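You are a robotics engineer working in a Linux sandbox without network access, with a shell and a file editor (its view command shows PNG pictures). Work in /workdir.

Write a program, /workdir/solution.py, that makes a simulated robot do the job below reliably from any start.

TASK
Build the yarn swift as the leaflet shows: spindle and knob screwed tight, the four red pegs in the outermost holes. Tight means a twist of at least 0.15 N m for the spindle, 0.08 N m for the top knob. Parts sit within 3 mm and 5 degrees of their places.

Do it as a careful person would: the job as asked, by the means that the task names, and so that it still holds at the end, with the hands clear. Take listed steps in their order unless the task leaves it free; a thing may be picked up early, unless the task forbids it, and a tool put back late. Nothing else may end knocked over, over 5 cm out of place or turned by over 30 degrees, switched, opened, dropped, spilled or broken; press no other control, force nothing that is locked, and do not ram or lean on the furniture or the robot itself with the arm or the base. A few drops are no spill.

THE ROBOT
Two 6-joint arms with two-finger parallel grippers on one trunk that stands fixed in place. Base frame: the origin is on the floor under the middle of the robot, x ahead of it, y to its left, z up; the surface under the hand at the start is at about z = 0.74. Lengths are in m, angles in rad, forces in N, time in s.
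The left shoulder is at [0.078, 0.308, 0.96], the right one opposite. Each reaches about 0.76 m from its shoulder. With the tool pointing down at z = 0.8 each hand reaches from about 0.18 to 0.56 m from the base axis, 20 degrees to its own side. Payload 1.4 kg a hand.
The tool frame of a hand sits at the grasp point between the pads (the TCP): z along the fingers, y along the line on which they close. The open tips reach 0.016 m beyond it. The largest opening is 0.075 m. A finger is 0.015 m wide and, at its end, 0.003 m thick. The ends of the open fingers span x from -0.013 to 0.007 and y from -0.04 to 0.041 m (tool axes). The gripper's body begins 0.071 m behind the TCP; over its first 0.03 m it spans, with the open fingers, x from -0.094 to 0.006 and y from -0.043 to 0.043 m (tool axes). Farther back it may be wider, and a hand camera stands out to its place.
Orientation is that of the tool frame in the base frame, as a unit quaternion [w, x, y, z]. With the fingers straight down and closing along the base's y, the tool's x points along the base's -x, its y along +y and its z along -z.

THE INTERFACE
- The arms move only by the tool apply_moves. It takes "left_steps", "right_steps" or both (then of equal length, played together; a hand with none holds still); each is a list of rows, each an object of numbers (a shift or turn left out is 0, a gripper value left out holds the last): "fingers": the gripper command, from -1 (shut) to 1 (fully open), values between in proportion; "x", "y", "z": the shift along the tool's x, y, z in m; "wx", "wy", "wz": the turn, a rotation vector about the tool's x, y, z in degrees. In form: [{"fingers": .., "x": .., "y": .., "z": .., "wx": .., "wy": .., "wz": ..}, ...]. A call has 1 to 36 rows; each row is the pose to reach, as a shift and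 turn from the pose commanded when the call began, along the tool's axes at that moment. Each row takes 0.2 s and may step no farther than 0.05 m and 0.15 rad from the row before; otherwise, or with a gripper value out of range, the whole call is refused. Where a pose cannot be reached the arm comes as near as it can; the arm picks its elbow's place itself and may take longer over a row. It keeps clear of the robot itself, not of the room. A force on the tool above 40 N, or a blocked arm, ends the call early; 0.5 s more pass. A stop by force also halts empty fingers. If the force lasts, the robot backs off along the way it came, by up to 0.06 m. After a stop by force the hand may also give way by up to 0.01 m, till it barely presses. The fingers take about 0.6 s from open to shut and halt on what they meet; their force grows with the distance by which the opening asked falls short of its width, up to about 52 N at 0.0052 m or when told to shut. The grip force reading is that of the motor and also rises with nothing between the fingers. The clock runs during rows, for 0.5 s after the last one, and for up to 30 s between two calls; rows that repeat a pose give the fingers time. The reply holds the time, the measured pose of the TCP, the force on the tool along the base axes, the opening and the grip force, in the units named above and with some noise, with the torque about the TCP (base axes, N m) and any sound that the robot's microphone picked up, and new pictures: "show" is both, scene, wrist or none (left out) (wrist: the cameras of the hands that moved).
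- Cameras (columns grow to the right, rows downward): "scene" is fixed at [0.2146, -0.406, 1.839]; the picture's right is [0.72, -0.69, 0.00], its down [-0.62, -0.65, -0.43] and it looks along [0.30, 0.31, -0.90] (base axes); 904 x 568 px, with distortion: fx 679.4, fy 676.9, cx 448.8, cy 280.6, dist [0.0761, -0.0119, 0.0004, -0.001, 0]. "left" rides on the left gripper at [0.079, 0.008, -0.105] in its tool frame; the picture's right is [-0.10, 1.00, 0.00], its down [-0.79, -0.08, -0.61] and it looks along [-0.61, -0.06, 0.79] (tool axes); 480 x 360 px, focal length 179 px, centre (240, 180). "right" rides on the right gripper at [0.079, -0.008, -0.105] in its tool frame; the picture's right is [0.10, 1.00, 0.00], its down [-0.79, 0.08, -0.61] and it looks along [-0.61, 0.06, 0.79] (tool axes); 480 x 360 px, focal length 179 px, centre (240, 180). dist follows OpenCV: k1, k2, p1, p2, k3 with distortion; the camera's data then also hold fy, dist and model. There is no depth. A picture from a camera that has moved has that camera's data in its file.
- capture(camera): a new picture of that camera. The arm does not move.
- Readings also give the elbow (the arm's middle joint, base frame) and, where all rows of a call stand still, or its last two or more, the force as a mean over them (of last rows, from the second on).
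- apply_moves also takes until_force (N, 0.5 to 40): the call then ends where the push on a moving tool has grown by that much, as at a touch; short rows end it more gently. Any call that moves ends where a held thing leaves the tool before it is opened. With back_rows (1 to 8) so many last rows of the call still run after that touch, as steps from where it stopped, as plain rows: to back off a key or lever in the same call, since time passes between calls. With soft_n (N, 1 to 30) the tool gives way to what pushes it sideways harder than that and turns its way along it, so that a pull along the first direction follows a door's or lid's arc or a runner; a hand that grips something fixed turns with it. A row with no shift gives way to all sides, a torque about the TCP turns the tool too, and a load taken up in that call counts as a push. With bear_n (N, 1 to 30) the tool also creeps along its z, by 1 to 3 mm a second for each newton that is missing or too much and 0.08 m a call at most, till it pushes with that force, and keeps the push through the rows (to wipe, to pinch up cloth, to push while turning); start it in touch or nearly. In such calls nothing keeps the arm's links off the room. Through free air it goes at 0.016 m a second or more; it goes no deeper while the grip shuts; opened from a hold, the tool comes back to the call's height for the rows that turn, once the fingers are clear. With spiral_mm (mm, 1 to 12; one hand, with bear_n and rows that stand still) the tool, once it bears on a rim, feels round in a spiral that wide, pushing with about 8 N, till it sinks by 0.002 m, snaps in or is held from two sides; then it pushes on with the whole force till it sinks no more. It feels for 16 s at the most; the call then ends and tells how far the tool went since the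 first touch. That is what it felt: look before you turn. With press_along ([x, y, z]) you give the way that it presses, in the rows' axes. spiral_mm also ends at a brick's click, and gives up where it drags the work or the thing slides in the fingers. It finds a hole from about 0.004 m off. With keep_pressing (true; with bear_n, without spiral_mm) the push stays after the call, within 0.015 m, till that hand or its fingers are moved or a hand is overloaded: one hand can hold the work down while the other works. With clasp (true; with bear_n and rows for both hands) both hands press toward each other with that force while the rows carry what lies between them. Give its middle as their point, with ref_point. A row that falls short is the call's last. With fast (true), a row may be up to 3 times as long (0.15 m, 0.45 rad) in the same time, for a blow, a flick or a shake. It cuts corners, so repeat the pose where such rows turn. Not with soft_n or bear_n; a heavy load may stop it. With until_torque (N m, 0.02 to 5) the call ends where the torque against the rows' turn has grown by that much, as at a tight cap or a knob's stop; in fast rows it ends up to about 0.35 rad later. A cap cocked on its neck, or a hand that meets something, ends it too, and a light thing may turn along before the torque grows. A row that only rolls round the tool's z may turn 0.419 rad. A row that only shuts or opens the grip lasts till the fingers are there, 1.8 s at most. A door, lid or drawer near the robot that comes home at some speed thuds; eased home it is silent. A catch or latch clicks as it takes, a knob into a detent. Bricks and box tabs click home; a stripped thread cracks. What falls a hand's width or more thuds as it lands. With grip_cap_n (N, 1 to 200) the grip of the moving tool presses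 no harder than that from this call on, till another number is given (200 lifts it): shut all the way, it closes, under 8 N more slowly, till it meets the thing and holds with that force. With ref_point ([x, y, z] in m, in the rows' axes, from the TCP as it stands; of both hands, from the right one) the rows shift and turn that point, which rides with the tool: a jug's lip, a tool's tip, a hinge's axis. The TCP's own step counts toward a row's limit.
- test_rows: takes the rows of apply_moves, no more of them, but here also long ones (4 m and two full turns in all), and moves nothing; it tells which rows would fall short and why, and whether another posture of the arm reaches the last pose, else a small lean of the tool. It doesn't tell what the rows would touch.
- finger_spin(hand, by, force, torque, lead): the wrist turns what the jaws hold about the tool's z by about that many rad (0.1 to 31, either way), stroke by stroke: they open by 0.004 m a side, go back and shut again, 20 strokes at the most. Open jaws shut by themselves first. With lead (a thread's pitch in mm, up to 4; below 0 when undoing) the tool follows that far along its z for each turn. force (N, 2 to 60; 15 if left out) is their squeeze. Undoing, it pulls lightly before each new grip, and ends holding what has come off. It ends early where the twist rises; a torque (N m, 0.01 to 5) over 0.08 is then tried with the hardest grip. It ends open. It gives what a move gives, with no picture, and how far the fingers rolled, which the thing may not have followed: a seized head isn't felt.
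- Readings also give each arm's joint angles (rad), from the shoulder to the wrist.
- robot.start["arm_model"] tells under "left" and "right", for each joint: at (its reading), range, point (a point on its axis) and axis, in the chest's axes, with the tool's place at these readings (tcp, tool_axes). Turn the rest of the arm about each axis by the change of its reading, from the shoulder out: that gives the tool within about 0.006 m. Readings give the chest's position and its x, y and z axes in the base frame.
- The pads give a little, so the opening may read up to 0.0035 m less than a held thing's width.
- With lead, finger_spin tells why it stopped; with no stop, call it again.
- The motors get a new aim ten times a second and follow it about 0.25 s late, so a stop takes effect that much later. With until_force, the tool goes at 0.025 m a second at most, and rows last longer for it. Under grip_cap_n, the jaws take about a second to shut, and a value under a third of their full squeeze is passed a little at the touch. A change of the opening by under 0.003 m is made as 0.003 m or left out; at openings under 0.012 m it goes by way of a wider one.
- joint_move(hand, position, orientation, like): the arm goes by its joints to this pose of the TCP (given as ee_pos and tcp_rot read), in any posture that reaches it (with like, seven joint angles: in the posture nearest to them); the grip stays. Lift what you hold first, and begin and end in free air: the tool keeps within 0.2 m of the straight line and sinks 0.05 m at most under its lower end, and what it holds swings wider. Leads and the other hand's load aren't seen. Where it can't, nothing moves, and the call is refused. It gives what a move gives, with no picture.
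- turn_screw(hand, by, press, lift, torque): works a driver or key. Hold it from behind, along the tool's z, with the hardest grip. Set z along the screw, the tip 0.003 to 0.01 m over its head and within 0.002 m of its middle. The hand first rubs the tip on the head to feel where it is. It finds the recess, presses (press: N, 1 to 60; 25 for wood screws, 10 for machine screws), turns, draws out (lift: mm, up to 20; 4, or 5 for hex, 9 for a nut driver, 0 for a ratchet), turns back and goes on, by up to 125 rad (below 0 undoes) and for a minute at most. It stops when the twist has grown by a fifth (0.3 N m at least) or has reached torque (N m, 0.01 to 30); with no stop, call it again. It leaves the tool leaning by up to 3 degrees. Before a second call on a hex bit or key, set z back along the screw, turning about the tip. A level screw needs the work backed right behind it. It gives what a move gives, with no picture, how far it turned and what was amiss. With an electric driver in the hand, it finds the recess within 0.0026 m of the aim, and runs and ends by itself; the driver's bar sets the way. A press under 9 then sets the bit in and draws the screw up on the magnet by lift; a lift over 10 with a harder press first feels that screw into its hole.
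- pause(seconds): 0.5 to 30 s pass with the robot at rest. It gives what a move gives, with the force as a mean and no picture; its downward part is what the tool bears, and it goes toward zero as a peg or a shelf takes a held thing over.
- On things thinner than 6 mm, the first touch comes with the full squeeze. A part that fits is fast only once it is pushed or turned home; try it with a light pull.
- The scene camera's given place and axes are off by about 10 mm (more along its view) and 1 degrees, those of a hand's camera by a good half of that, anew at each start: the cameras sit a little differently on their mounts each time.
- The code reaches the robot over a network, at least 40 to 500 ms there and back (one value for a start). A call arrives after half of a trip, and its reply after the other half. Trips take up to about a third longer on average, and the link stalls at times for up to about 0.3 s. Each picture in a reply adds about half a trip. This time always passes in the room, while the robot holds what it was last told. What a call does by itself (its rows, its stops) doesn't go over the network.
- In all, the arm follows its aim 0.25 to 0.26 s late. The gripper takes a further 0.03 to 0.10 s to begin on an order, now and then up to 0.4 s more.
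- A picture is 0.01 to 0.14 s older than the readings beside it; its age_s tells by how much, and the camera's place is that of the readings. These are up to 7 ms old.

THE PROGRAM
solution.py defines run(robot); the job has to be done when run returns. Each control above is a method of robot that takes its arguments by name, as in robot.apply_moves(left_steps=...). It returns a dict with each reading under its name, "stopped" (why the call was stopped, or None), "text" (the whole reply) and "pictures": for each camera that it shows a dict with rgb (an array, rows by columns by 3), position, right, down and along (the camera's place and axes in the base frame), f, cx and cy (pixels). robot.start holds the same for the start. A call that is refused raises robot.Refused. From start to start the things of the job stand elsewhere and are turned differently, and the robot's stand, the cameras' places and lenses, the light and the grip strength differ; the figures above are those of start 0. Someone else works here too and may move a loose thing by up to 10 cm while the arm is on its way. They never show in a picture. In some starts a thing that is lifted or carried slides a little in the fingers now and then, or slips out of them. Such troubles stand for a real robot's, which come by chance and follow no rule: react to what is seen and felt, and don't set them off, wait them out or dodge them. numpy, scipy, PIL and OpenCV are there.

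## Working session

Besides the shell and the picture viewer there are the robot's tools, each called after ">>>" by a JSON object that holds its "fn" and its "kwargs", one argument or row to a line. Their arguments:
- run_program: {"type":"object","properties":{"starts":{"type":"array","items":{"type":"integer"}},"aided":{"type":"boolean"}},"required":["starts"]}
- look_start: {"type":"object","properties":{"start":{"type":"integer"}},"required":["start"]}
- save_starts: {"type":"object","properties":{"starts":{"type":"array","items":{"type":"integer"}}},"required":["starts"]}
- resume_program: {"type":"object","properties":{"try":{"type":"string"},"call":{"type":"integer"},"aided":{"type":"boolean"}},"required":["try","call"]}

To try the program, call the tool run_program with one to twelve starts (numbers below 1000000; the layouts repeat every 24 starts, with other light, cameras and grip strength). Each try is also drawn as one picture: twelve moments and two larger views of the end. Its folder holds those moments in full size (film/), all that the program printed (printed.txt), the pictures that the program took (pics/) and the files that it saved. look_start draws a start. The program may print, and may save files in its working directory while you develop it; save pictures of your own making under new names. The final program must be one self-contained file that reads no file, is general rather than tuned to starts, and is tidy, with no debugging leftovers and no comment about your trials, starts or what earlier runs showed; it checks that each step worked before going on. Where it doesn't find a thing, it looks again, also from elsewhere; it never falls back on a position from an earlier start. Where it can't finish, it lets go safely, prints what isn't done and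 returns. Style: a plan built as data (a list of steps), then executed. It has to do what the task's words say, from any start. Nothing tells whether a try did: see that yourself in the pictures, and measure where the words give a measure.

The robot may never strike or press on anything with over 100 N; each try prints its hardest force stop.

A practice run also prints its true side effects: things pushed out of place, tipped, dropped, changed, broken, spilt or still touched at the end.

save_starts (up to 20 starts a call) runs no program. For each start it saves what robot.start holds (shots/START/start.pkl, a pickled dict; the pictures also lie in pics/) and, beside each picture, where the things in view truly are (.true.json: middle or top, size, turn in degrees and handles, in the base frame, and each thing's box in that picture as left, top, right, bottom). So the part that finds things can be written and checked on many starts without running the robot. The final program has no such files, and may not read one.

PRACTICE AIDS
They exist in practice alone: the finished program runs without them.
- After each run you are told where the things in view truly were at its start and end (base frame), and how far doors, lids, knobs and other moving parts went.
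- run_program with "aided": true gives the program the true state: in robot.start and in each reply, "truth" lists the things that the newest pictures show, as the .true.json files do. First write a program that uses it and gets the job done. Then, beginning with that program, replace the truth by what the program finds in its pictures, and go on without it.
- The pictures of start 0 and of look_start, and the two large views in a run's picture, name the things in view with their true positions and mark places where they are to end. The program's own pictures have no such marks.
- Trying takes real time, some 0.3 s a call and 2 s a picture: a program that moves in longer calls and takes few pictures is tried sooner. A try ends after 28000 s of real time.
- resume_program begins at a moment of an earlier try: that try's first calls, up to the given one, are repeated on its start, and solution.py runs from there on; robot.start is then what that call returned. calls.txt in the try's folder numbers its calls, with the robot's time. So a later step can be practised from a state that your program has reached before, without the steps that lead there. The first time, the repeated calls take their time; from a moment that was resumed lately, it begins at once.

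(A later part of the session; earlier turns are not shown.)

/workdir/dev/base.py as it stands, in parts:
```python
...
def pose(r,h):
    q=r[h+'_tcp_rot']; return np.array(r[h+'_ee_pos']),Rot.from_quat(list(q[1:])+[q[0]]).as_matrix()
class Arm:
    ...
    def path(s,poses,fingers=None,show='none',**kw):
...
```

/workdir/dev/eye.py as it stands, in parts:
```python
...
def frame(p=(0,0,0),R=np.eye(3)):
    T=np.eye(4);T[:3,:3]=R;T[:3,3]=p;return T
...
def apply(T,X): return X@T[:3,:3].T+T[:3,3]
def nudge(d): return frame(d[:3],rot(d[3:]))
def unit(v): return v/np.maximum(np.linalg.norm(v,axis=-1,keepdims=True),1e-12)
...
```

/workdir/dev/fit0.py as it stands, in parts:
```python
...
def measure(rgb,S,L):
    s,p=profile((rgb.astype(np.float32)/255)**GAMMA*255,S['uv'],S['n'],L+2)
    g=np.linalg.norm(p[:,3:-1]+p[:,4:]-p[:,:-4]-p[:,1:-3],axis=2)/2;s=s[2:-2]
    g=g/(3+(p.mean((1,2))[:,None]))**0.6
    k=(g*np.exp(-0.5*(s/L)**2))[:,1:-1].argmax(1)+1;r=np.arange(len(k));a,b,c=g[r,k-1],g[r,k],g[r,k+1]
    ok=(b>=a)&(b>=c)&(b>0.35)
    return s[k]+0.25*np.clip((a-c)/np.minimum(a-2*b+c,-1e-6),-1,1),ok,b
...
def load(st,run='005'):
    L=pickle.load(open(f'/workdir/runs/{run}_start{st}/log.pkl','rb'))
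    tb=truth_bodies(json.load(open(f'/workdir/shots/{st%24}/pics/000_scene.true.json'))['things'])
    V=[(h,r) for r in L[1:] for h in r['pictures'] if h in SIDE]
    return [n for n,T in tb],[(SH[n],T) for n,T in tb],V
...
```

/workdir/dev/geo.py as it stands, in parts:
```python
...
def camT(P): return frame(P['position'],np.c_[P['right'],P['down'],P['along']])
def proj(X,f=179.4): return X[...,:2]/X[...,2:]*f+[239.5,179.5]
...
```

View /workdir/tmp/s1.png

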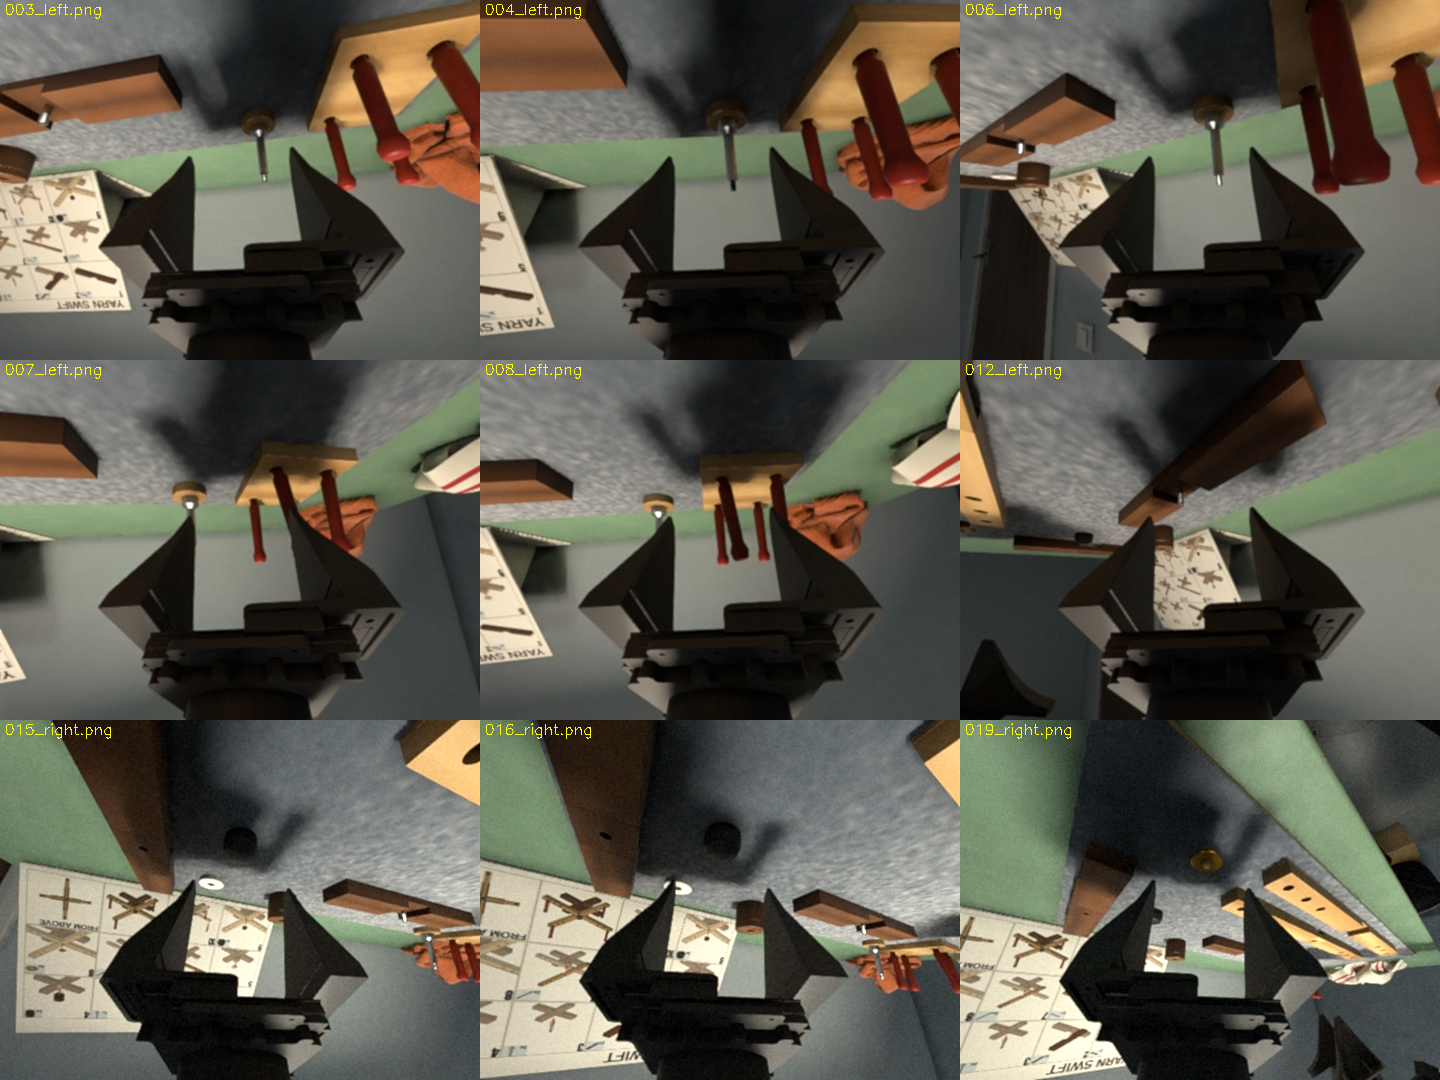

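View /workdir/tmp/s2.png

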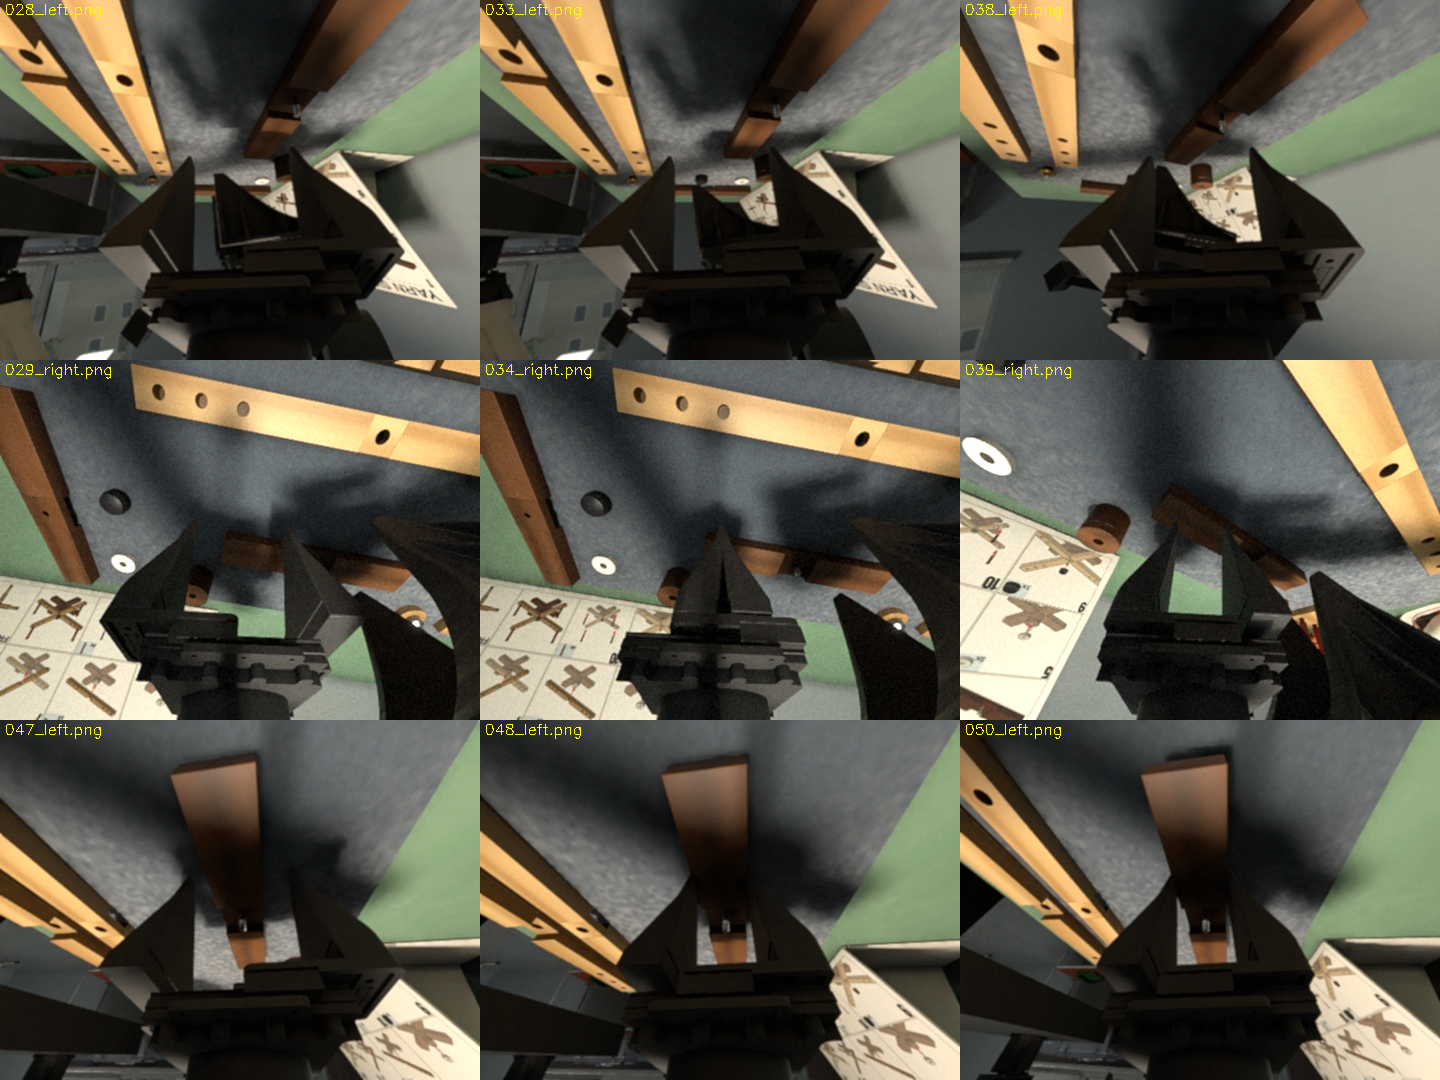

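```bash
cd /workdir; cat > tmp/a.py <<'E'
import sys; sys.path.insert(0,'/workdir/dev')
from fit0 import *
for s in range(24):
    tr=json.load(open(f'/workdir/shots/{s}/pics/000_scene.true.json'))['things']
    d={t['name']:t for t in tr}
    b=d.get('work board'); 
    print(s,b['centre'][:2],b['yaw'],{k[:5]:(round(d[k]['centre'][0]-b['centre'][0],3),round(d[k]['centre'][1]-b['centre'][1],3),d[k]['yaw']) for k in ['lower arm','cross foot','wooden collar','bearing ring'] if k in d})
M={}
for st in (8,9,1):
    names,B,V=load(st)
    for h,r in V: M.setdefault((st,h,round(r[h+'_gripper_width'],3)),[]).append(r['pictures'][h]['rgb'])
print({k:len(v) for k,v in M.items()})
E
python3 tmp/a.py
```

```text
0 [0.44, -0.003] -89.0 {'lower': (-0.152, -0.003, -89.0), 'cross': (0.053, -0.333, 1.0), 'woode': (0.135, -0.196, -89.0), 'beari': (0.109, -0.256, 30.0)}
1 [0.43, 0.0] -90.0 {'lower': (-0.152, 0.0, -90.0), 'cross': (0.082, -0.352, -178.0), 'woode': (0.126, -0.158, -5.0), 'beari': (-0.065, -0.437, -1.0)}
2 [0.43, 0.05] -90.0 {'lower': (-0.152, 0.0, -90.0), 'cross': (0.045, -0.335, 0.0), 'woode': (0.158, -0.139, 11.0), 'beari': (0.023, -0.42, -128.0)}
3 [0.38, 0.05] -90.0 {'lower': (-0.152, 0.0, -90.0), 'cross': (0.045, -0.335, 0.0), 'woode': (0.157, -0.134, 22.0), 'beari': (0.146, -0.267, -130.0)}
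4 [0.387, 0.06] -89.0 {'lower': (-0.152, -0.003, -89.0), 'cross': (0.051, -0.334, 1.0), 'woode': (0.145, -0.144, 81.0), 'beari': (0.143, -0.419, -66.0)}
5 [0.482, 0.061] -91.0 {'lower': (-0.152, 0.004, -91.0), 'cross': (0.037, -0.336, -1.0), 'woode': (-0.009, -0.113, -4.0), 'beari': (0.028, -0.427, -124.0)}
6 [0.439, 0.161] -92.0 {'lower': (-0.152, 0.006, -92.0), 'cross': (-0.032, -0.359, -11.0), 'woode': (0.137, -0.184, -33.0), 'beari': (0.11, -0.269, -92.0)}
7 [0.428, 0.013] -90.0 {'lower': (-0.144, 0.063, -87.0), 'cross': (-0.071, -0.355, 0.0), 'woode': (0.135, -0.177, -68.0), 'beari': (0.118, -0.266, -90.0)}
8 [0.43, 0.0] -90.0 {'lower': (-0.152, 0.0, -90.0), 'cross': (0.045, -0.335, 0.0), 'woode': (0.125, -0.152, -46.0), 'beari': (0.12, -0.265, -90.0)}
9 [0.43, 0.0] -90.0 {'lower': (-0.152, 0.0, -90.0), 'cross': (0.045, -0.335, 0.0), 'woode': (0.146, -0.112, 89.0), 'beari': (0.042, -0.403, 140.0)}
10 [0.436, 0.0] -90.0 {'lower': (-0.152, 0.001, -90.0), 'cross': (0.045, -0.335, 0.0), 'woode': (0.141, -0.099, -174.0), 'beari': (0.004, -0.422, -174.0)}
11 [0.43, 0.05] -90.0 {'lower': (-0.141, 0.125, -88.0), 'cross': (0.045, -0.335, 0.0), 'woode': (0.137, -0.176, 117.0), 'beari': (0.111, -0.262, -2.0)}
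12 [0.38, 0.05] -90.0 {'lower': (-0.152, 0.0, -90.0), 'cross': (-0.02, -0.33, -3.0), 'woode': (0.159, -0.143, -89.0), 'beari': (0.0, -0.438, -175.0)}
13 [0.434, 0.056] -90.0 {'lower': (-0.152, 0.001, -90.0), 'cross': (-0.007, -0.359, 17.0), 'woode': (0.129, -0.201, -90.0), 'beari': (0.119, -0.266, -90.0)}
14 [0.38, 0.16] -90.0 {'lower': (-0.152, 0.001, -90.0), 'cross': (0.044, -0.335, 0.0), 'woode': (0.121, -0.177, 33.0), 'beari': (-0.033, -0.417, 179.0)}
15 [0.38, 0.05] -90.0 {'lower': (-0.155, 0.055, -87.0), 'cross': (0.045, -0.335, 0.0), 'woode': (0.11, -0.166, -111.0), 'beari': (-0.04, -0.415, -38.0)}
16 [0.43, 0.1] -90.0 {'lower': (-0.152, 0.0, -90.0), 'cross': (0.045, -0.335, 0.0), 'woode': (0.15, -0.185, 26.0), 'beari': (0.129, -0.249, -157.0)}
17 [0.447, 0.059] -90.0 {'lower': (-0.152, 0.0, -90.0), 'cross': (0.046, -0.335, 0.0), 'woode': (0.119, -0.117, 75.0), 'beari': (-0.085, -0.437, -81.0)}
18 [0.387, 0.005] -90.0 {'lower': (-0.152, 0.0, -90.0), 'cross': (0.046, -0.334, 0.0), 'woode': (0.123, -0.185, 151.0), 'beari': (0.121, -0.264, -90.0)}
19 [0.386, 0.157] -91.0 {'lower': (-0.152, 0.002, -91.0), 'cross': (0.042, -0.335, -1.0), 'woode': (0.128, -0.154, -105.0), 'beari': (0.124, -0.274, 178.0)}
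20 [0.436, -0.034] -91.0 {'lower': (-0.151, 0.004, -91.0), 'cross': (0.037, -0.336, -1.0), 'woode': (0.141, -0.185, -84.0), 'beari': (0.041, -0.43, 49.0)}Traceback (most recent call last):
  File "/workdir/tmp/a.py", line 7, in <module>
    print(s,b['centre'][:2],b['yaw'],{k[:5]:(round(d[k]['centre'][0]-b['centre'][0],3),round(d[k]['centre'][1]-b['centre'][1],3),d[k]['yaw']) for k in ['lower arm','cross foot','wooden collar','bearing ring'] if k in d})
            ~^^^^^^^^^^
TypeError: 'NoneType' object is not subscriptable
```

```bash
cd /workdir; cat > tmp/a.py <<'E'
import sys; sys.path.insert(0,'/workdir/dev')
from fit0 import *
M={}
for st in (8,9,1):
    names,B,V=load(st)
    for h,r in V: M.setdefault((st,h,round(r[h+'_gripper_width'],3)),[]).append(r['pictures'][h]['rgb'])
print({k:len(v) for k,v in M.items()})
M={k:(np.mean((np.array(v,np.float32)/255)**2.2,0)**(1/2.2)*255) for k,v in M.items() if len(v)>3}
pickle.dump(M,open('tmp/means.pkl','wb'))
ks=[k for k in M if k[0]==8]
ims=[cv2.convertScaleAbs(cv2.resize(M[k][140:360,70:430,::-1],None,fx=2,fy=2,interpolation=cv2.INTER_CUBIC),alpha=2.2) for k in ks]
print(ks)
while len(ims)%2: ims.append(ims[0]*0)
cv2.imwrite('tmp/w.png',np.vstack([np.hstack(ims[i:i+2]) for i in range(0,len(ims),2)]))
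E
python3 tmp/a.py
```

```text
{(8, 'left', 0.038): 6, (8, 'left', 0.075): 19, (8, 'left', 0.018): 2, (8, 'left', 0.019): 9, (8, 'right', 0.018): 4, (8, 'right', 0.075): 18, (8, 'right', 0.038): 8, (8, 'right', 0.019): 4, (8, 'right', 0.037): 2, (9, 'left', 0.019): 8, (9, 'left', 0.075): 17, (9, 'left', 0.018): 7, (9, 'left', 0.038): 3, (9, 'left', 0.037): 1, (9, 'right', 0.038): 5, (9, 'right', 0.019): 6, (9, 'right', 0.075): 13, (9, 'right', 0.018): 7, (9, 'right', 0.074): 4, (9, 'right', 0.037): 1, (1, 'left', 0.075): 17, (1, 'left', 0.019): 10, (1, 'left', 0.038): 6, (1, 'left', 0.018): 1, (1, 'left', 0.037): 2, (1, 'right', 0.019): 9, (1, 'right', 0.074): 3, (1, 'right', 0.037): 4, (1, 'right', 0.018): 1, (1, 'right', 0.075): 14, (1, 'right', 0.038): 5}
[(8, 'left', 0.038), (8, 'left', 0.075), (8, 'left', 0.019), (8, 'right', 0.018), (8, 'right', 0.075), (8, 'right', 0.038), (8, 'right', 0.019)]
```

View /workdir/tmp/w.png

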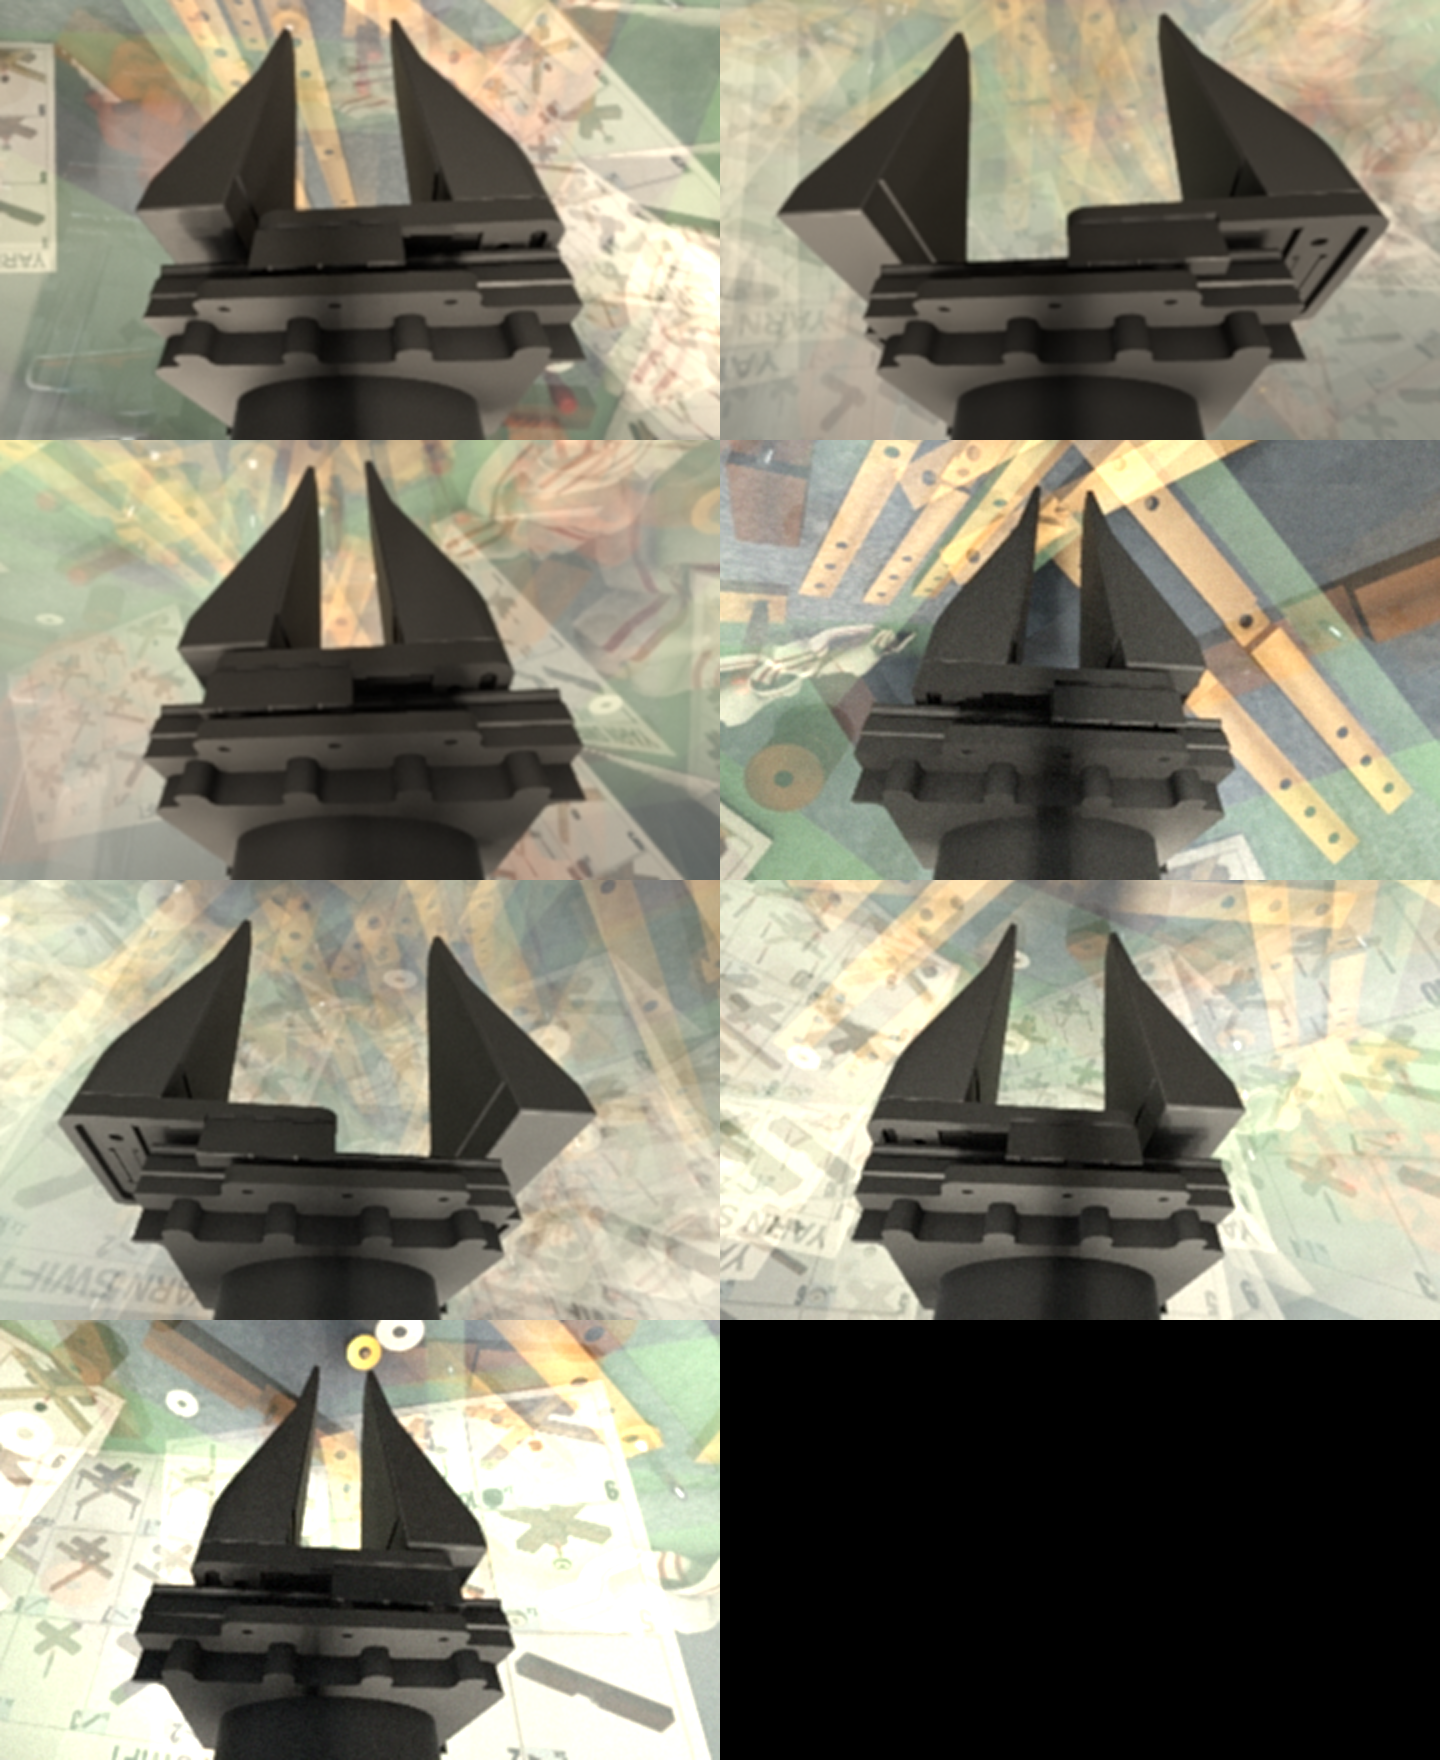

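```bash
cd /workdir; cat tmp/errfit2.py; cat > tmp/a.py <<'E'
import sys; sys.path.insert(0,'/workdir/dev')
from fit0 import *
names,B,V=load(8)
for hh in SIDE:
  h,r=[v for v in V if v[0]==hh][0]
  print(h,repr(inv(frame(*pose(r,h)))@camT(r['pictures'][h])))
E
python3 tmp/a.py; python3 tmp/errfit2.py 2>&1 | tail -30
```

```text
import sys,json; sys.path.insert(0,'dev');sys.path.insert(0,'tmp')
from errfit import *
def data(st,h):
    O=pickle.load(open(f'tmp/poses{st}.pkl','rb'));A=[o for o in O if o['h']==h]
    for i,o in enumerate(A):
        o['M']=inv(frame(*fk(h,o['q'])))@o['C0'];o['g']=grav(h,o['q']);o['dir']=np.sign(o['q']-A[max(i-1,0)]['q'])
    return [o for o in A if o['med']<0.45 and o['n']>200]
def run(pred,n,sd,show=True):
  tot=[]
  for st in (8,9,1):
    for h in SIDE:
        D=data(st,h)
        def err(x): return np.array([log(inv(o['C'])@pred(h,o,x[6:])@o['M']@nudge(x[:6])) for o in D])
        sol=least_squares(lambda x:np.r_[(err(x)*([1e3]*3+[250]*3)).ravel(),x/np.r_[[.007]*3,[.012]*3,sd]],np.zeros(6+n),loss='soft_l1')
        E=err(sol.x)*1e3;tot.append(np.median(abs(E),0)*1.48)
        if show: print(st,h[0],len(D),'mount',sol.x[:6]*1e3,'par',sol.x[6:]*1e3,'| mad',tot[-1])
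  print('mean',np.mean(tot,0))
if __name__=='__main__':
    print('joint+base shift');run(lambda h,o,x:frame(x[6:9])@frame(*fk(h,o['q']+x[:6])),9,[.05]*6+[.03]*3)
    print('joint+base+tool');run(lambda h,o,x:frame(x[6:9],rot(np.r_[x[9:11],0]))@frame(*fk(h,o['q']+x[:6]))@nudge(np.r_[x[11:16],0]),16,[.05]*6+[.03]*10)
    def f(h,o,x):
        p,R=fk(h,o['q']);p2,R2=fk(h,o['q']+x[:6]);return frame(p+(p2-p)*x[9]+x[6:9],R2)
    print('scaled');run(f,10,[.05]*6+[.03]*3+[1])
left array([[-0.0974, -0.7875, -0.6084,  0.0818],
       [ 0.9953, -0.0771, -0.0594,  0.0083],
       [-0.    , -0.6114,  0.7913, -0.1032],
       [ 0.    ,  0.    ,  0.    ,  1.    ]])
right array([[ 0.098 , -0.7876, -0.6083,  0.0804],
       [ 0.9952,  0.0767,  0.0609, -0.0079],
       [-0.0014, -0.6113,  0.7914, -0.1047],
       [ 0.    ,  0.    ,  0.    ,  1.    ]])
joint+base shift
8 l 33 mount [  0.7  10.8   2.1   4.3 -11.4  -4.3] par [  7.6   3.3   0.2  13.4 -14.3 -39.3   2.1   0.3  -1.5] | mad [0.6 0.8 1.3 2.6 4.9 2.4]
8 r 35 mount [-0.7 -1.  -7.8  6.   4.6  1.3] par [  9.9   2.1  -4.3 115.9 -37.7  45.8  25.    2.8  -8.7] | mad [1.1 1.5 1.2 6.9 5.7 5.2]
9 l 35 mount [-0.1  6.5 -2.3 -8.6 -1.1 -2.5] par [ 10.7  -9.6   5.9  77.  -34.   34.9  19.    4.1  -7.2] | mad [0.8 0.9 1.1 4.2 4.9 3.7]
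9 r 34 mount [-0.8 -1.6  8.6 -7.6  3.2  1.4] par [ -0.9  -0.9  -9.6  57.9 -14.9  27.6   9.1   5.2  -5.5] | mad [0.8 1.2 1.2 4.1 5.2 3. ]
1 l 36 mount [-2.6 -4.8 -4.1 -2.7  1.2  3. ] par [-9.4 -2.4  3.4 38.5 44.6 -8.8  9.4 -2.7 -3.3] | mad [0.9 0.8 1.2 3.2 5.7 3.2]
1 r 30 mount [-2.6  4.7 -2.1  1.2  0.4  1.8] par [  0.6  -7.6   1.4  88.2 -21.6   3.4  19.1   2.2  -7.3] | mad [1.6 1.  1.1 6.3 4.8 5.1]
mean [1.  1.  1.2 4.5 5.2 3.8]
joint+base+tool
8 l 33 mount [ 0.5  0.3  0.1  0.4 -2.9  0.6] par [  7.1   9.1   1.9  13.5 -22.2 -39.8  13.2   5.5  -4.1   4.6 -10.7  -9.1  -1.7  -4.8   9.    4.3] | mad [0.4 0.9 0.8 3.  3.8 2.2]
8 r 35 mount [-0.2 -0.2 -0.6  1.4  1.6 -1.3] par [  9.7   2.6   0.5 114.6 -21.1  47.1  38.4 -10.6 -13.9 -13.  -12.5   5.4  -1.1  -5.4  -2.    4.9] | mad [1.2 1.1 1.1 4.6 3.  2.9]
9 l 35 mount [ 0.3  0.3 -0.  -1.3  0.4 -1.8] par [ 11.   -1.5   7.8  76.8 -36.9  34.3  29.5   2.8  -8.   -1.3 -10.5  -4.2  -1.   -6.4   2.4  -7.1] | mad [0.7 0.9 0.9 3.4 2.9 2.6]
9 r 34 mount [-0.2  0.1  0.2 -0.8  1.  -0.3] par [ -0.5   8.   -7.   56.5  -7.1  26.9  21.9   2.   -7.1  -2.5 -12.6  -4.6  -0.    6.9  -2.8  -7.1] | mad [0.7 1.3 1.1 2.6 4.4 2.2]
1 l 36 mount [-0.  -0.4 -0.2 -0.6 -0.1  0.7] par [ -9.2   3.8   4.9  38.9  38.5  -9.6  20.2  -1.2  -4.6   1.4 -10.6   5.9  -1.8  -0.4  -2.5  -2.3] | mad [1.  1.  0.8 4.  4.5 2.4]
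1 r 30 mount [ 0.1  0.3  0.1 -0.  -0.3  0.1] par [ -0.4  15.9   3.8  88.4 -15.    3.5  45.    9.3  -7.5   7.4 -26.3  -2.3  -2.4  -4.7  -0.7   0.8] | mad [1.6 1.1 0.9 2.8 3.2 3.1]
mean [0.9 1.  0.9 3.4 3.6 2.6]
scaled
8 l 33 mount [  0.3  10.9   2.2   4.4 -11.7  -4. ] par [   7.4    4.5   -2.    14.   -14.2  -38.7    2.5   -0.1   -1.2 1330.7] | mad [0.5 0.8 1.  2.5 4.6 2.6]
8 r 35 mount [-0.6 -0.6 -7.9  6.2  4.5  1.1] par [  10.4    7.9  -11.1  116.5  -37.2   45.3   26.1    3.5   -8.9 1122.2] | mad [1.1 1.6 1.2 7.3 5.3 5.5]
9 l 35 mount [ 0.1  6.8 -2.5 -8.3 -1.  -2.8] par [  10.9   -3.9   -0.    76.9  -33.8   34.4   19.7    3.7   -7.3 1126.1] | mad [0.7 0.9 0.9 4.1 4.9 3.5]
9 r 34 mount [-0.6 -0.9  8.2 -7.3  2.9  1.3] par [   0.3    2.7  -11.    55.3  -14.7   26.5   10.4    5.9   -5.7 1244.8] | mad [0.7 0.9 1.3 4.  5.1 3.4]
1 l 36 mount [-2.6 -4.7 -4.1 -2.7  1.2  3.1] par [  -9.6   -1.5    2.3   38.8   44.5   -8.5    9.6   -2.9   -3.4 1048.2] | mad [1.  0.9 1.2 3.3 5.7 3.3]
1 r 30 mount [-2.7  5.2 -2.2  1.4  0.1  1.9] par [   1.2   -1.2   -4.4   87.4  -21.5    3.    20.3    3.2   -7.3 1170.1] | mad [1.  1.1 1.3 6.5 4.7 4.9]
mean [0.9 1.  1.2 4.6 5.1 3.9]
```

```bash
cd /workdir; cat > tmp/finger.py <<'E'
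import sys; sys.path.insert(0,'/workdir/dev')
from fit0 import *
from scipy.optimize import least_squares
K={(8,'left'):[0.7,10.8,2.1,4.3,-11.4,-4.3],(8,'right'):[-0.7,-1,-7.8,6,4.6,1.3],(9,'left'):[-.1,6.5,-2.3,-8.6,-1.1,-2.5],(9,'right'):[-.8,-1.6,8.6,-7.6,3.2,1.4],(1,'left'):[-2.6,-4.8,-4.1,-2.7,1.2,3],(1,'right'):[-2.6,4.7,-2.1,1.2,.4,1.8]}
IM=[];M0={}
for st in (8,9,1):
    names,B,V=load(st);G={}
    for h,r in V:
        M0[st,h]=inv(frame(*pose(r,h)))@camT(r['pictures'][h])@nudge(np.array(K[st,h])*MM)
        G.setdefault((h,round(r[h+'_gripper_width']/.01875)),[]).append((r[h+'_gripper_width'],r['pictures'][h]['rgb']))
    for (h,_),v in G.items():
        w=np.mean([a for a,b in v]);im=np.mean([(b.astype(np.float32)/255)**2 for a,b in v],0)**.5*255
        IM.append(((st,h),w,im))
pickle.dump((IM,M0),open('tmp/fing.pkl','wb'))
for k in M0: print(k,M0[k][:3,3]*1e3)
def back(M,uv,axis,val):
    D=M[:3,:3]@np.r_[(np.array(uv)-[239.5,179.5])/179.4,1];return (M[:3,3]+D*(val-M[axis,3])/D[axis])*1e3
M=M0[8,'left']
f=lambda x,y:((x-720)/2+70-.25,y/2+140-.25)
for p in [(962,34),(969,55),(969,120),(967,200),(965,260),(877,180),(920,90)]: print('L',back(M,f(*p),1,-.0375))
for p in [(1162,15),(1160,40),(1170,120),(1183,198),(1268,190),(1210,90)]: print('R',back(M,f(*p),1,.0375))
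for s in range(8):
    r=pickle.load(open(f'shots/{s}/start.pkl','rb'))
    print([((inv(frame(*pose(r,h)))@camT(r['pictures'][h]))[:3,3]*1e3).round(1) for h in SIDE],[r['pictures'][h]['f'] for h in SIDE])
E
python3 tmp/finger.py
```

```text
(8, 'left') [  71.2614    7.5125 -108.1202]
(8, 'right') [  83.7595   -8.5221 -110.9937]
(9, 'left') [  75.7971    7.834  -111.3732]
(9, 'right') [ 74.3033  -8.6195 -97.8373]
(1, 'left') [  85.4782    5.374  -105.8554]
(1, 'right') [  76.1881   -8.8867 -109.9568]
L [  6.31   -37.5      9.8799]
L [ -3.6485 -37.5     10.4403]
L [-20.109  -37.5     -9.5197]
L [-36.7929 -37.5    -33.1478]
L [-47.5199 -37.5    -49.2205]
L [ 12.861  -37.5    -61.5883]
L [ 13.5266 -37.5    -32.4965]
R [ 6.3625 37.5    11.1727]
R [-4.3882 37.5    11.2134]
R [-24.2647  37.5    -12.4102]
R [-37.8684  37.5    -36.0486]
R [ 15.1332  37.5    -70.333 ]
R [ 12.9237  37.5    -40.3867]
[array([  79. ,    7. , -105.2]), array([  79.5,   -6.9, -105.4])] [179.4, 179.4]
[array([  79.8,    7.2, -105.4]), array([  77.9,   -7.3, -105.3])] [179.4, 179.4]
[array([  80. ,    8. , -105.3]), array([  78.2,   -8.8, -105.4])] [179.4, 179.4]
[array([  80. ,    7.9, -105.6]), array([  77.8,   -7.7, -105.3])] [179.4, 179.4]
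[array([  79.2,    6.8, -105.6]), array([  78. ,   -6.6, -105.2])] [179.4, 179.4]
[array([  77.3,    7. , -102.7]), array([  78.2,   -7.3, -105.2])] [179.4, 179.4]
[array([  79.7,    8.4, -105.3]), array([  79.8,   -8.7, -105.2])] [179.4, 179.4]
[array([  80.1,    7.8, -105.2]), array([ 73.7,  -7.6, -99.5])] [179.4, 179.4]
```

```bash
cd /workdir; cat > tmp/finger2.py <<'E'
import sys; sys.path.insert(0,'/workdir/dev')
from fit0 import *
from scipy.optimize import least_squares
IM,M0=pickle.load(open('tmp/fing.pkl','rb'));keys=list(M0)
Z=np.array([11,0,-10,-20,-30,-40,-50,-60.]);n=len(Z)
xb0=np.array([-3.5,-13,-21,-28,-35,-41,-48,-54.]);xf0=np.array([6.3,8.5,10.5,12,13,13.3,13.3,13.3]);t0=np.array([2.5,5,8,12,17,20,22,22.5])
def curves(x,w,zs):
    xb,xf,t=(np.interp(-zs,-Z,x[i*n:(i+1)*n]) for i in range(3))
    return [np.c_[a,k*(w*500+b),zs]*MM for k in(1,-1) for a,b in((xb,0*t),(xf,t))]
zs=np.arange(10,-58,-1.)
def pr(x,key,w):
    M=M0[key]@nudge(x[3*n+6*keys.index(key):][:6]*MM)
    return np.vstack([proj(apply(inv(M),c)) for c in curves(x,w,zs)])
x=np.r_[xb0,xf0,t0,np.zeros(36)]
for L in (7,5,4,3,2,1.5):
    T=[]
    for key,w,im in IM:
        uv=pr(x,key,w);tv=unit(np.gradient(uv.reshape(4,-1,2),axis=1).reshape(-1,2));nn=np.c_[-tv[:,1],tv[:,0]]
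        off,ok,g=measure(im,dict(uv=uv,n=nn),L)
        ok&=np.r_[zs>-28,zs<9,zs>-28,zs<9]
        T.append((uv+off[:,None]*nn,nn,ok))
    def res(x):
        r=[((tg-pr(x,key,w))*nn).sum(1)[ok] for (key,w,im),(tg,nn,ok) in zip(IM,T)]
        m=x[3*n:].reshape(6,6)
        return np.r_[np.concatenate(r),(m/[1.5,1.5,1.5,6,6,6]).ravel(),np.diff(x[:n],2)/3,np.diff(x[n:2*n],2)/1,np.diff(x[2*n:3*n],2)/5]
    x=least_squares(res,x,loss='soft_l1',f_scale=L/6).x;r=res(x)
    print(L,np.median(abs(r)),len(r))
print(Z,x[:3*n].reshape(3,n).round(1),x[3*n:].reshape(6,6).round(1),sep='\n')
pickle.dump((x,{k:M0[k]@nudge(x[3*n+6*i:][:6]*MM) for i,k in enumerate(keys)}),open('tmp/fing2.pkl','wb'))
ims=[]
for key,w,im in [IM[i] for i in (0,1,4,10)]:
    o=cv2.convertScaleAbs(cv2.resize(im[130:270,80:420,::-1],None,fx=2.2,fy=2.2,interpolation=cv2.INTER_CUBIC),alpha=2)
    for u in pr(x,key,w): 
        p=np.round((u-[80,130]+.5)*2.2-.5).astype(int)
        if 0<=p[1]<o.shape[0] and 0<=p[0]<o.shape[1]: o[p[1],p[0]]=(0,255,255)
    ims.append(o)
cv2.imwrite('tmp/w.png',np.vstack([np.hstack(ims[:2]),np.hstack(ims[2:])]))
E
python3 tmp/finger2.py
```

```text
7 0.5652718420538404 3127
5 0.35284857108331114 3208
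4 0.3238066603428097 3164
3 0.27155290022960477 2958
2 0.19675433416698968 2638
1.5 0.15565219721271967 2412
[ 11.   0. -10. -20. -30. -40. -50. -60.]
[[ -6.3 -16.3 -22.6 -28.4 -34.5 -40.6 -46.7 -52.8]
 [  5.7   5.8   5.7   6.1  11.6  15.1  18.6  12.5]
 [  3.    4.9   6.7   9.1  15.6  18.   14.9  18.8]]
[[  0.8   0.6  -0.4   1.5  -1.3   5.4]
 [  1.6   0.8  -0.8   0.7 -21.9 -12.5]
 [  0.   -2.8   0.4 -25.2  -3.6   0.8]
 [  0.2   4.4  -1.2  27.6   1.2   0.6]
 [ -0.    0.1  -0.1  -0.2   1.   -8.9]
 [  1.3  -4.2   0.9 -34.1 -18.7  -7. ]]
```

View /workdir/tmp/w.png

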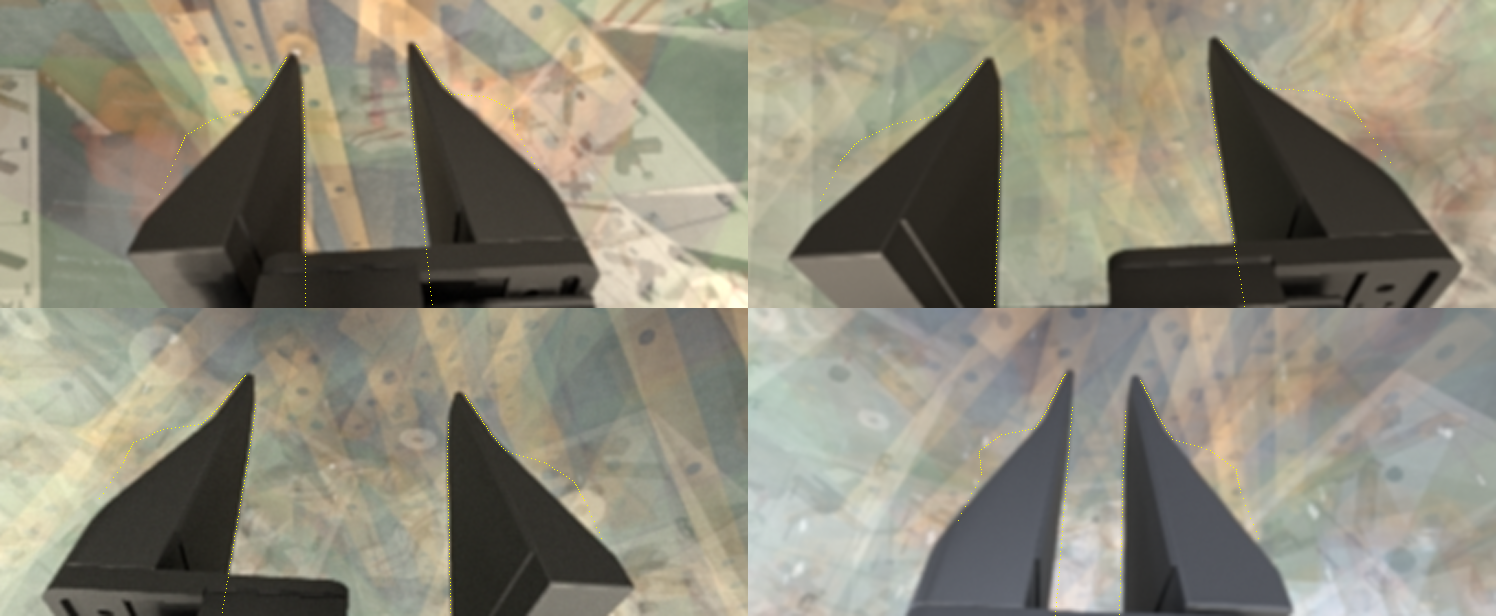

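```bash
cd /workdir; python3 - <<'E'
s=open('tmp/finger2.py').read()
s=s.replace("for L in (7,5,4,3,2,1.5):","""from scipy.ndimage import map_coordinates
SD=[]
for key,w,im in IM:
    g=cv2.resize(im.max(2),None,fx=3,fy=3,interpolation=cv2.INTER_CUBIC)
    lo=np.percentile(im[225:240,100:400].max(2),15);m=(g<lo+0.35*(np.median(im[100:160].max(2))-lo)).astype(np.uint8)
    SD.append((cv2.distanceTransform(1-m,2,5)-cv2.distanceTransform(m,2,5))/3)
use=np.r_[zs>-22,zs<9,zs>-22,zs<9]
def reg(x): return np.r_[(x[3*n:].reshape(6,6)/[1.5,1.5,1.5,4,4,4]).ravel()*3,np.diff(x[:n],2)/1,np.diff(x[n:2*n],2)*2,np.diff(x[2*n:3*n],2)/2]
x=least_squares(lambda x:np.r_[np.concatenate([map_coordinates(S,(pr(x,k,w)[use,::-1].T+.5)*3-.5,order=1) for S,(k,w,im) in zip(SD,IM)]),reg(x)],x,loss='soft_l1',diff_step=None,x_scale=1,max_nfev=40).x
print(x[:3*n].reshape(3,n).round(1),x[3*n:].reshape(6,6).round(1),sep='\\n')
for L in (3,2,1.5):""")
s=s.replace("(m/[1.5,1.5,1.5,6,6,6]).ravel(),np.diff(x[:n],2)/3,np.diff(x[n:2*n],2)/1,np.diff(x[2*n:3*n],2)/5]","reg(x)/3]").replace("zs>-28","zs>-22")
open('tmp/finger2.py','w').write(s)
E
python3 tmp/finger2.py
```

```text
[[ -2.7 -11.8 -18.6 -24.1 -30.  -35.7 -41.5 -47.3]
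 [  7.2   7.2   7.2   7.3   7.1   7.2   7.7   9.3]
 [  2.7   4.8   6.4   9.3  13.9  17.9  21.8  23.7]]
[[ 0.3 -1.  -1.4  0.5  0.3 -0.2]
 [-1.3 -1.  -1.2 -0.1  0.1  0.1]
 [-0.7 -0.5 -1.2 -0.9  0.1  0. ]
 [ 0.6 -0.5 -1.8 -0.2  0.1  0.4]
 [ 0.1 -1.1 -1.1 -0.3 -0.3 -1.3]
 [-1.3 -1.1 -0.2 -0.2  0.6 -0.1]]
3 0.11088624698337138 3223
2 0.09287942942622646 3303
1.5 0.08260015356213757 3201
[ 11.   0. -10. -20. -30. -40. -50. -60.]
[[ -6.6 -16.6 -23.  -28.7 -34.3 -39.9 -45.5 -51.1]
 [  5.9   6.    5.6   6.3   6.    5.9   6.    8. ]
 [  3.2   5.1   7.    9.7  14.3  18.6  22.7  24.3]]
[[ 1.2 -0.1 -0.1  0.3 -4.4  2.1]
 [-1.6  0.1 -0.2  1.6  0.5 -1.4]
 [-0.  -0.3  0.9 -0.9 -3.1  1.5]
 [ 0.3  0.3 -0.7 -0.3  1.1  1.9]
 [-0.7 -0.4  0.5  0.7  5.4 -9.3]
 [-1.3 -0.2  1.2 -0.7 -0.   0.9]]
```

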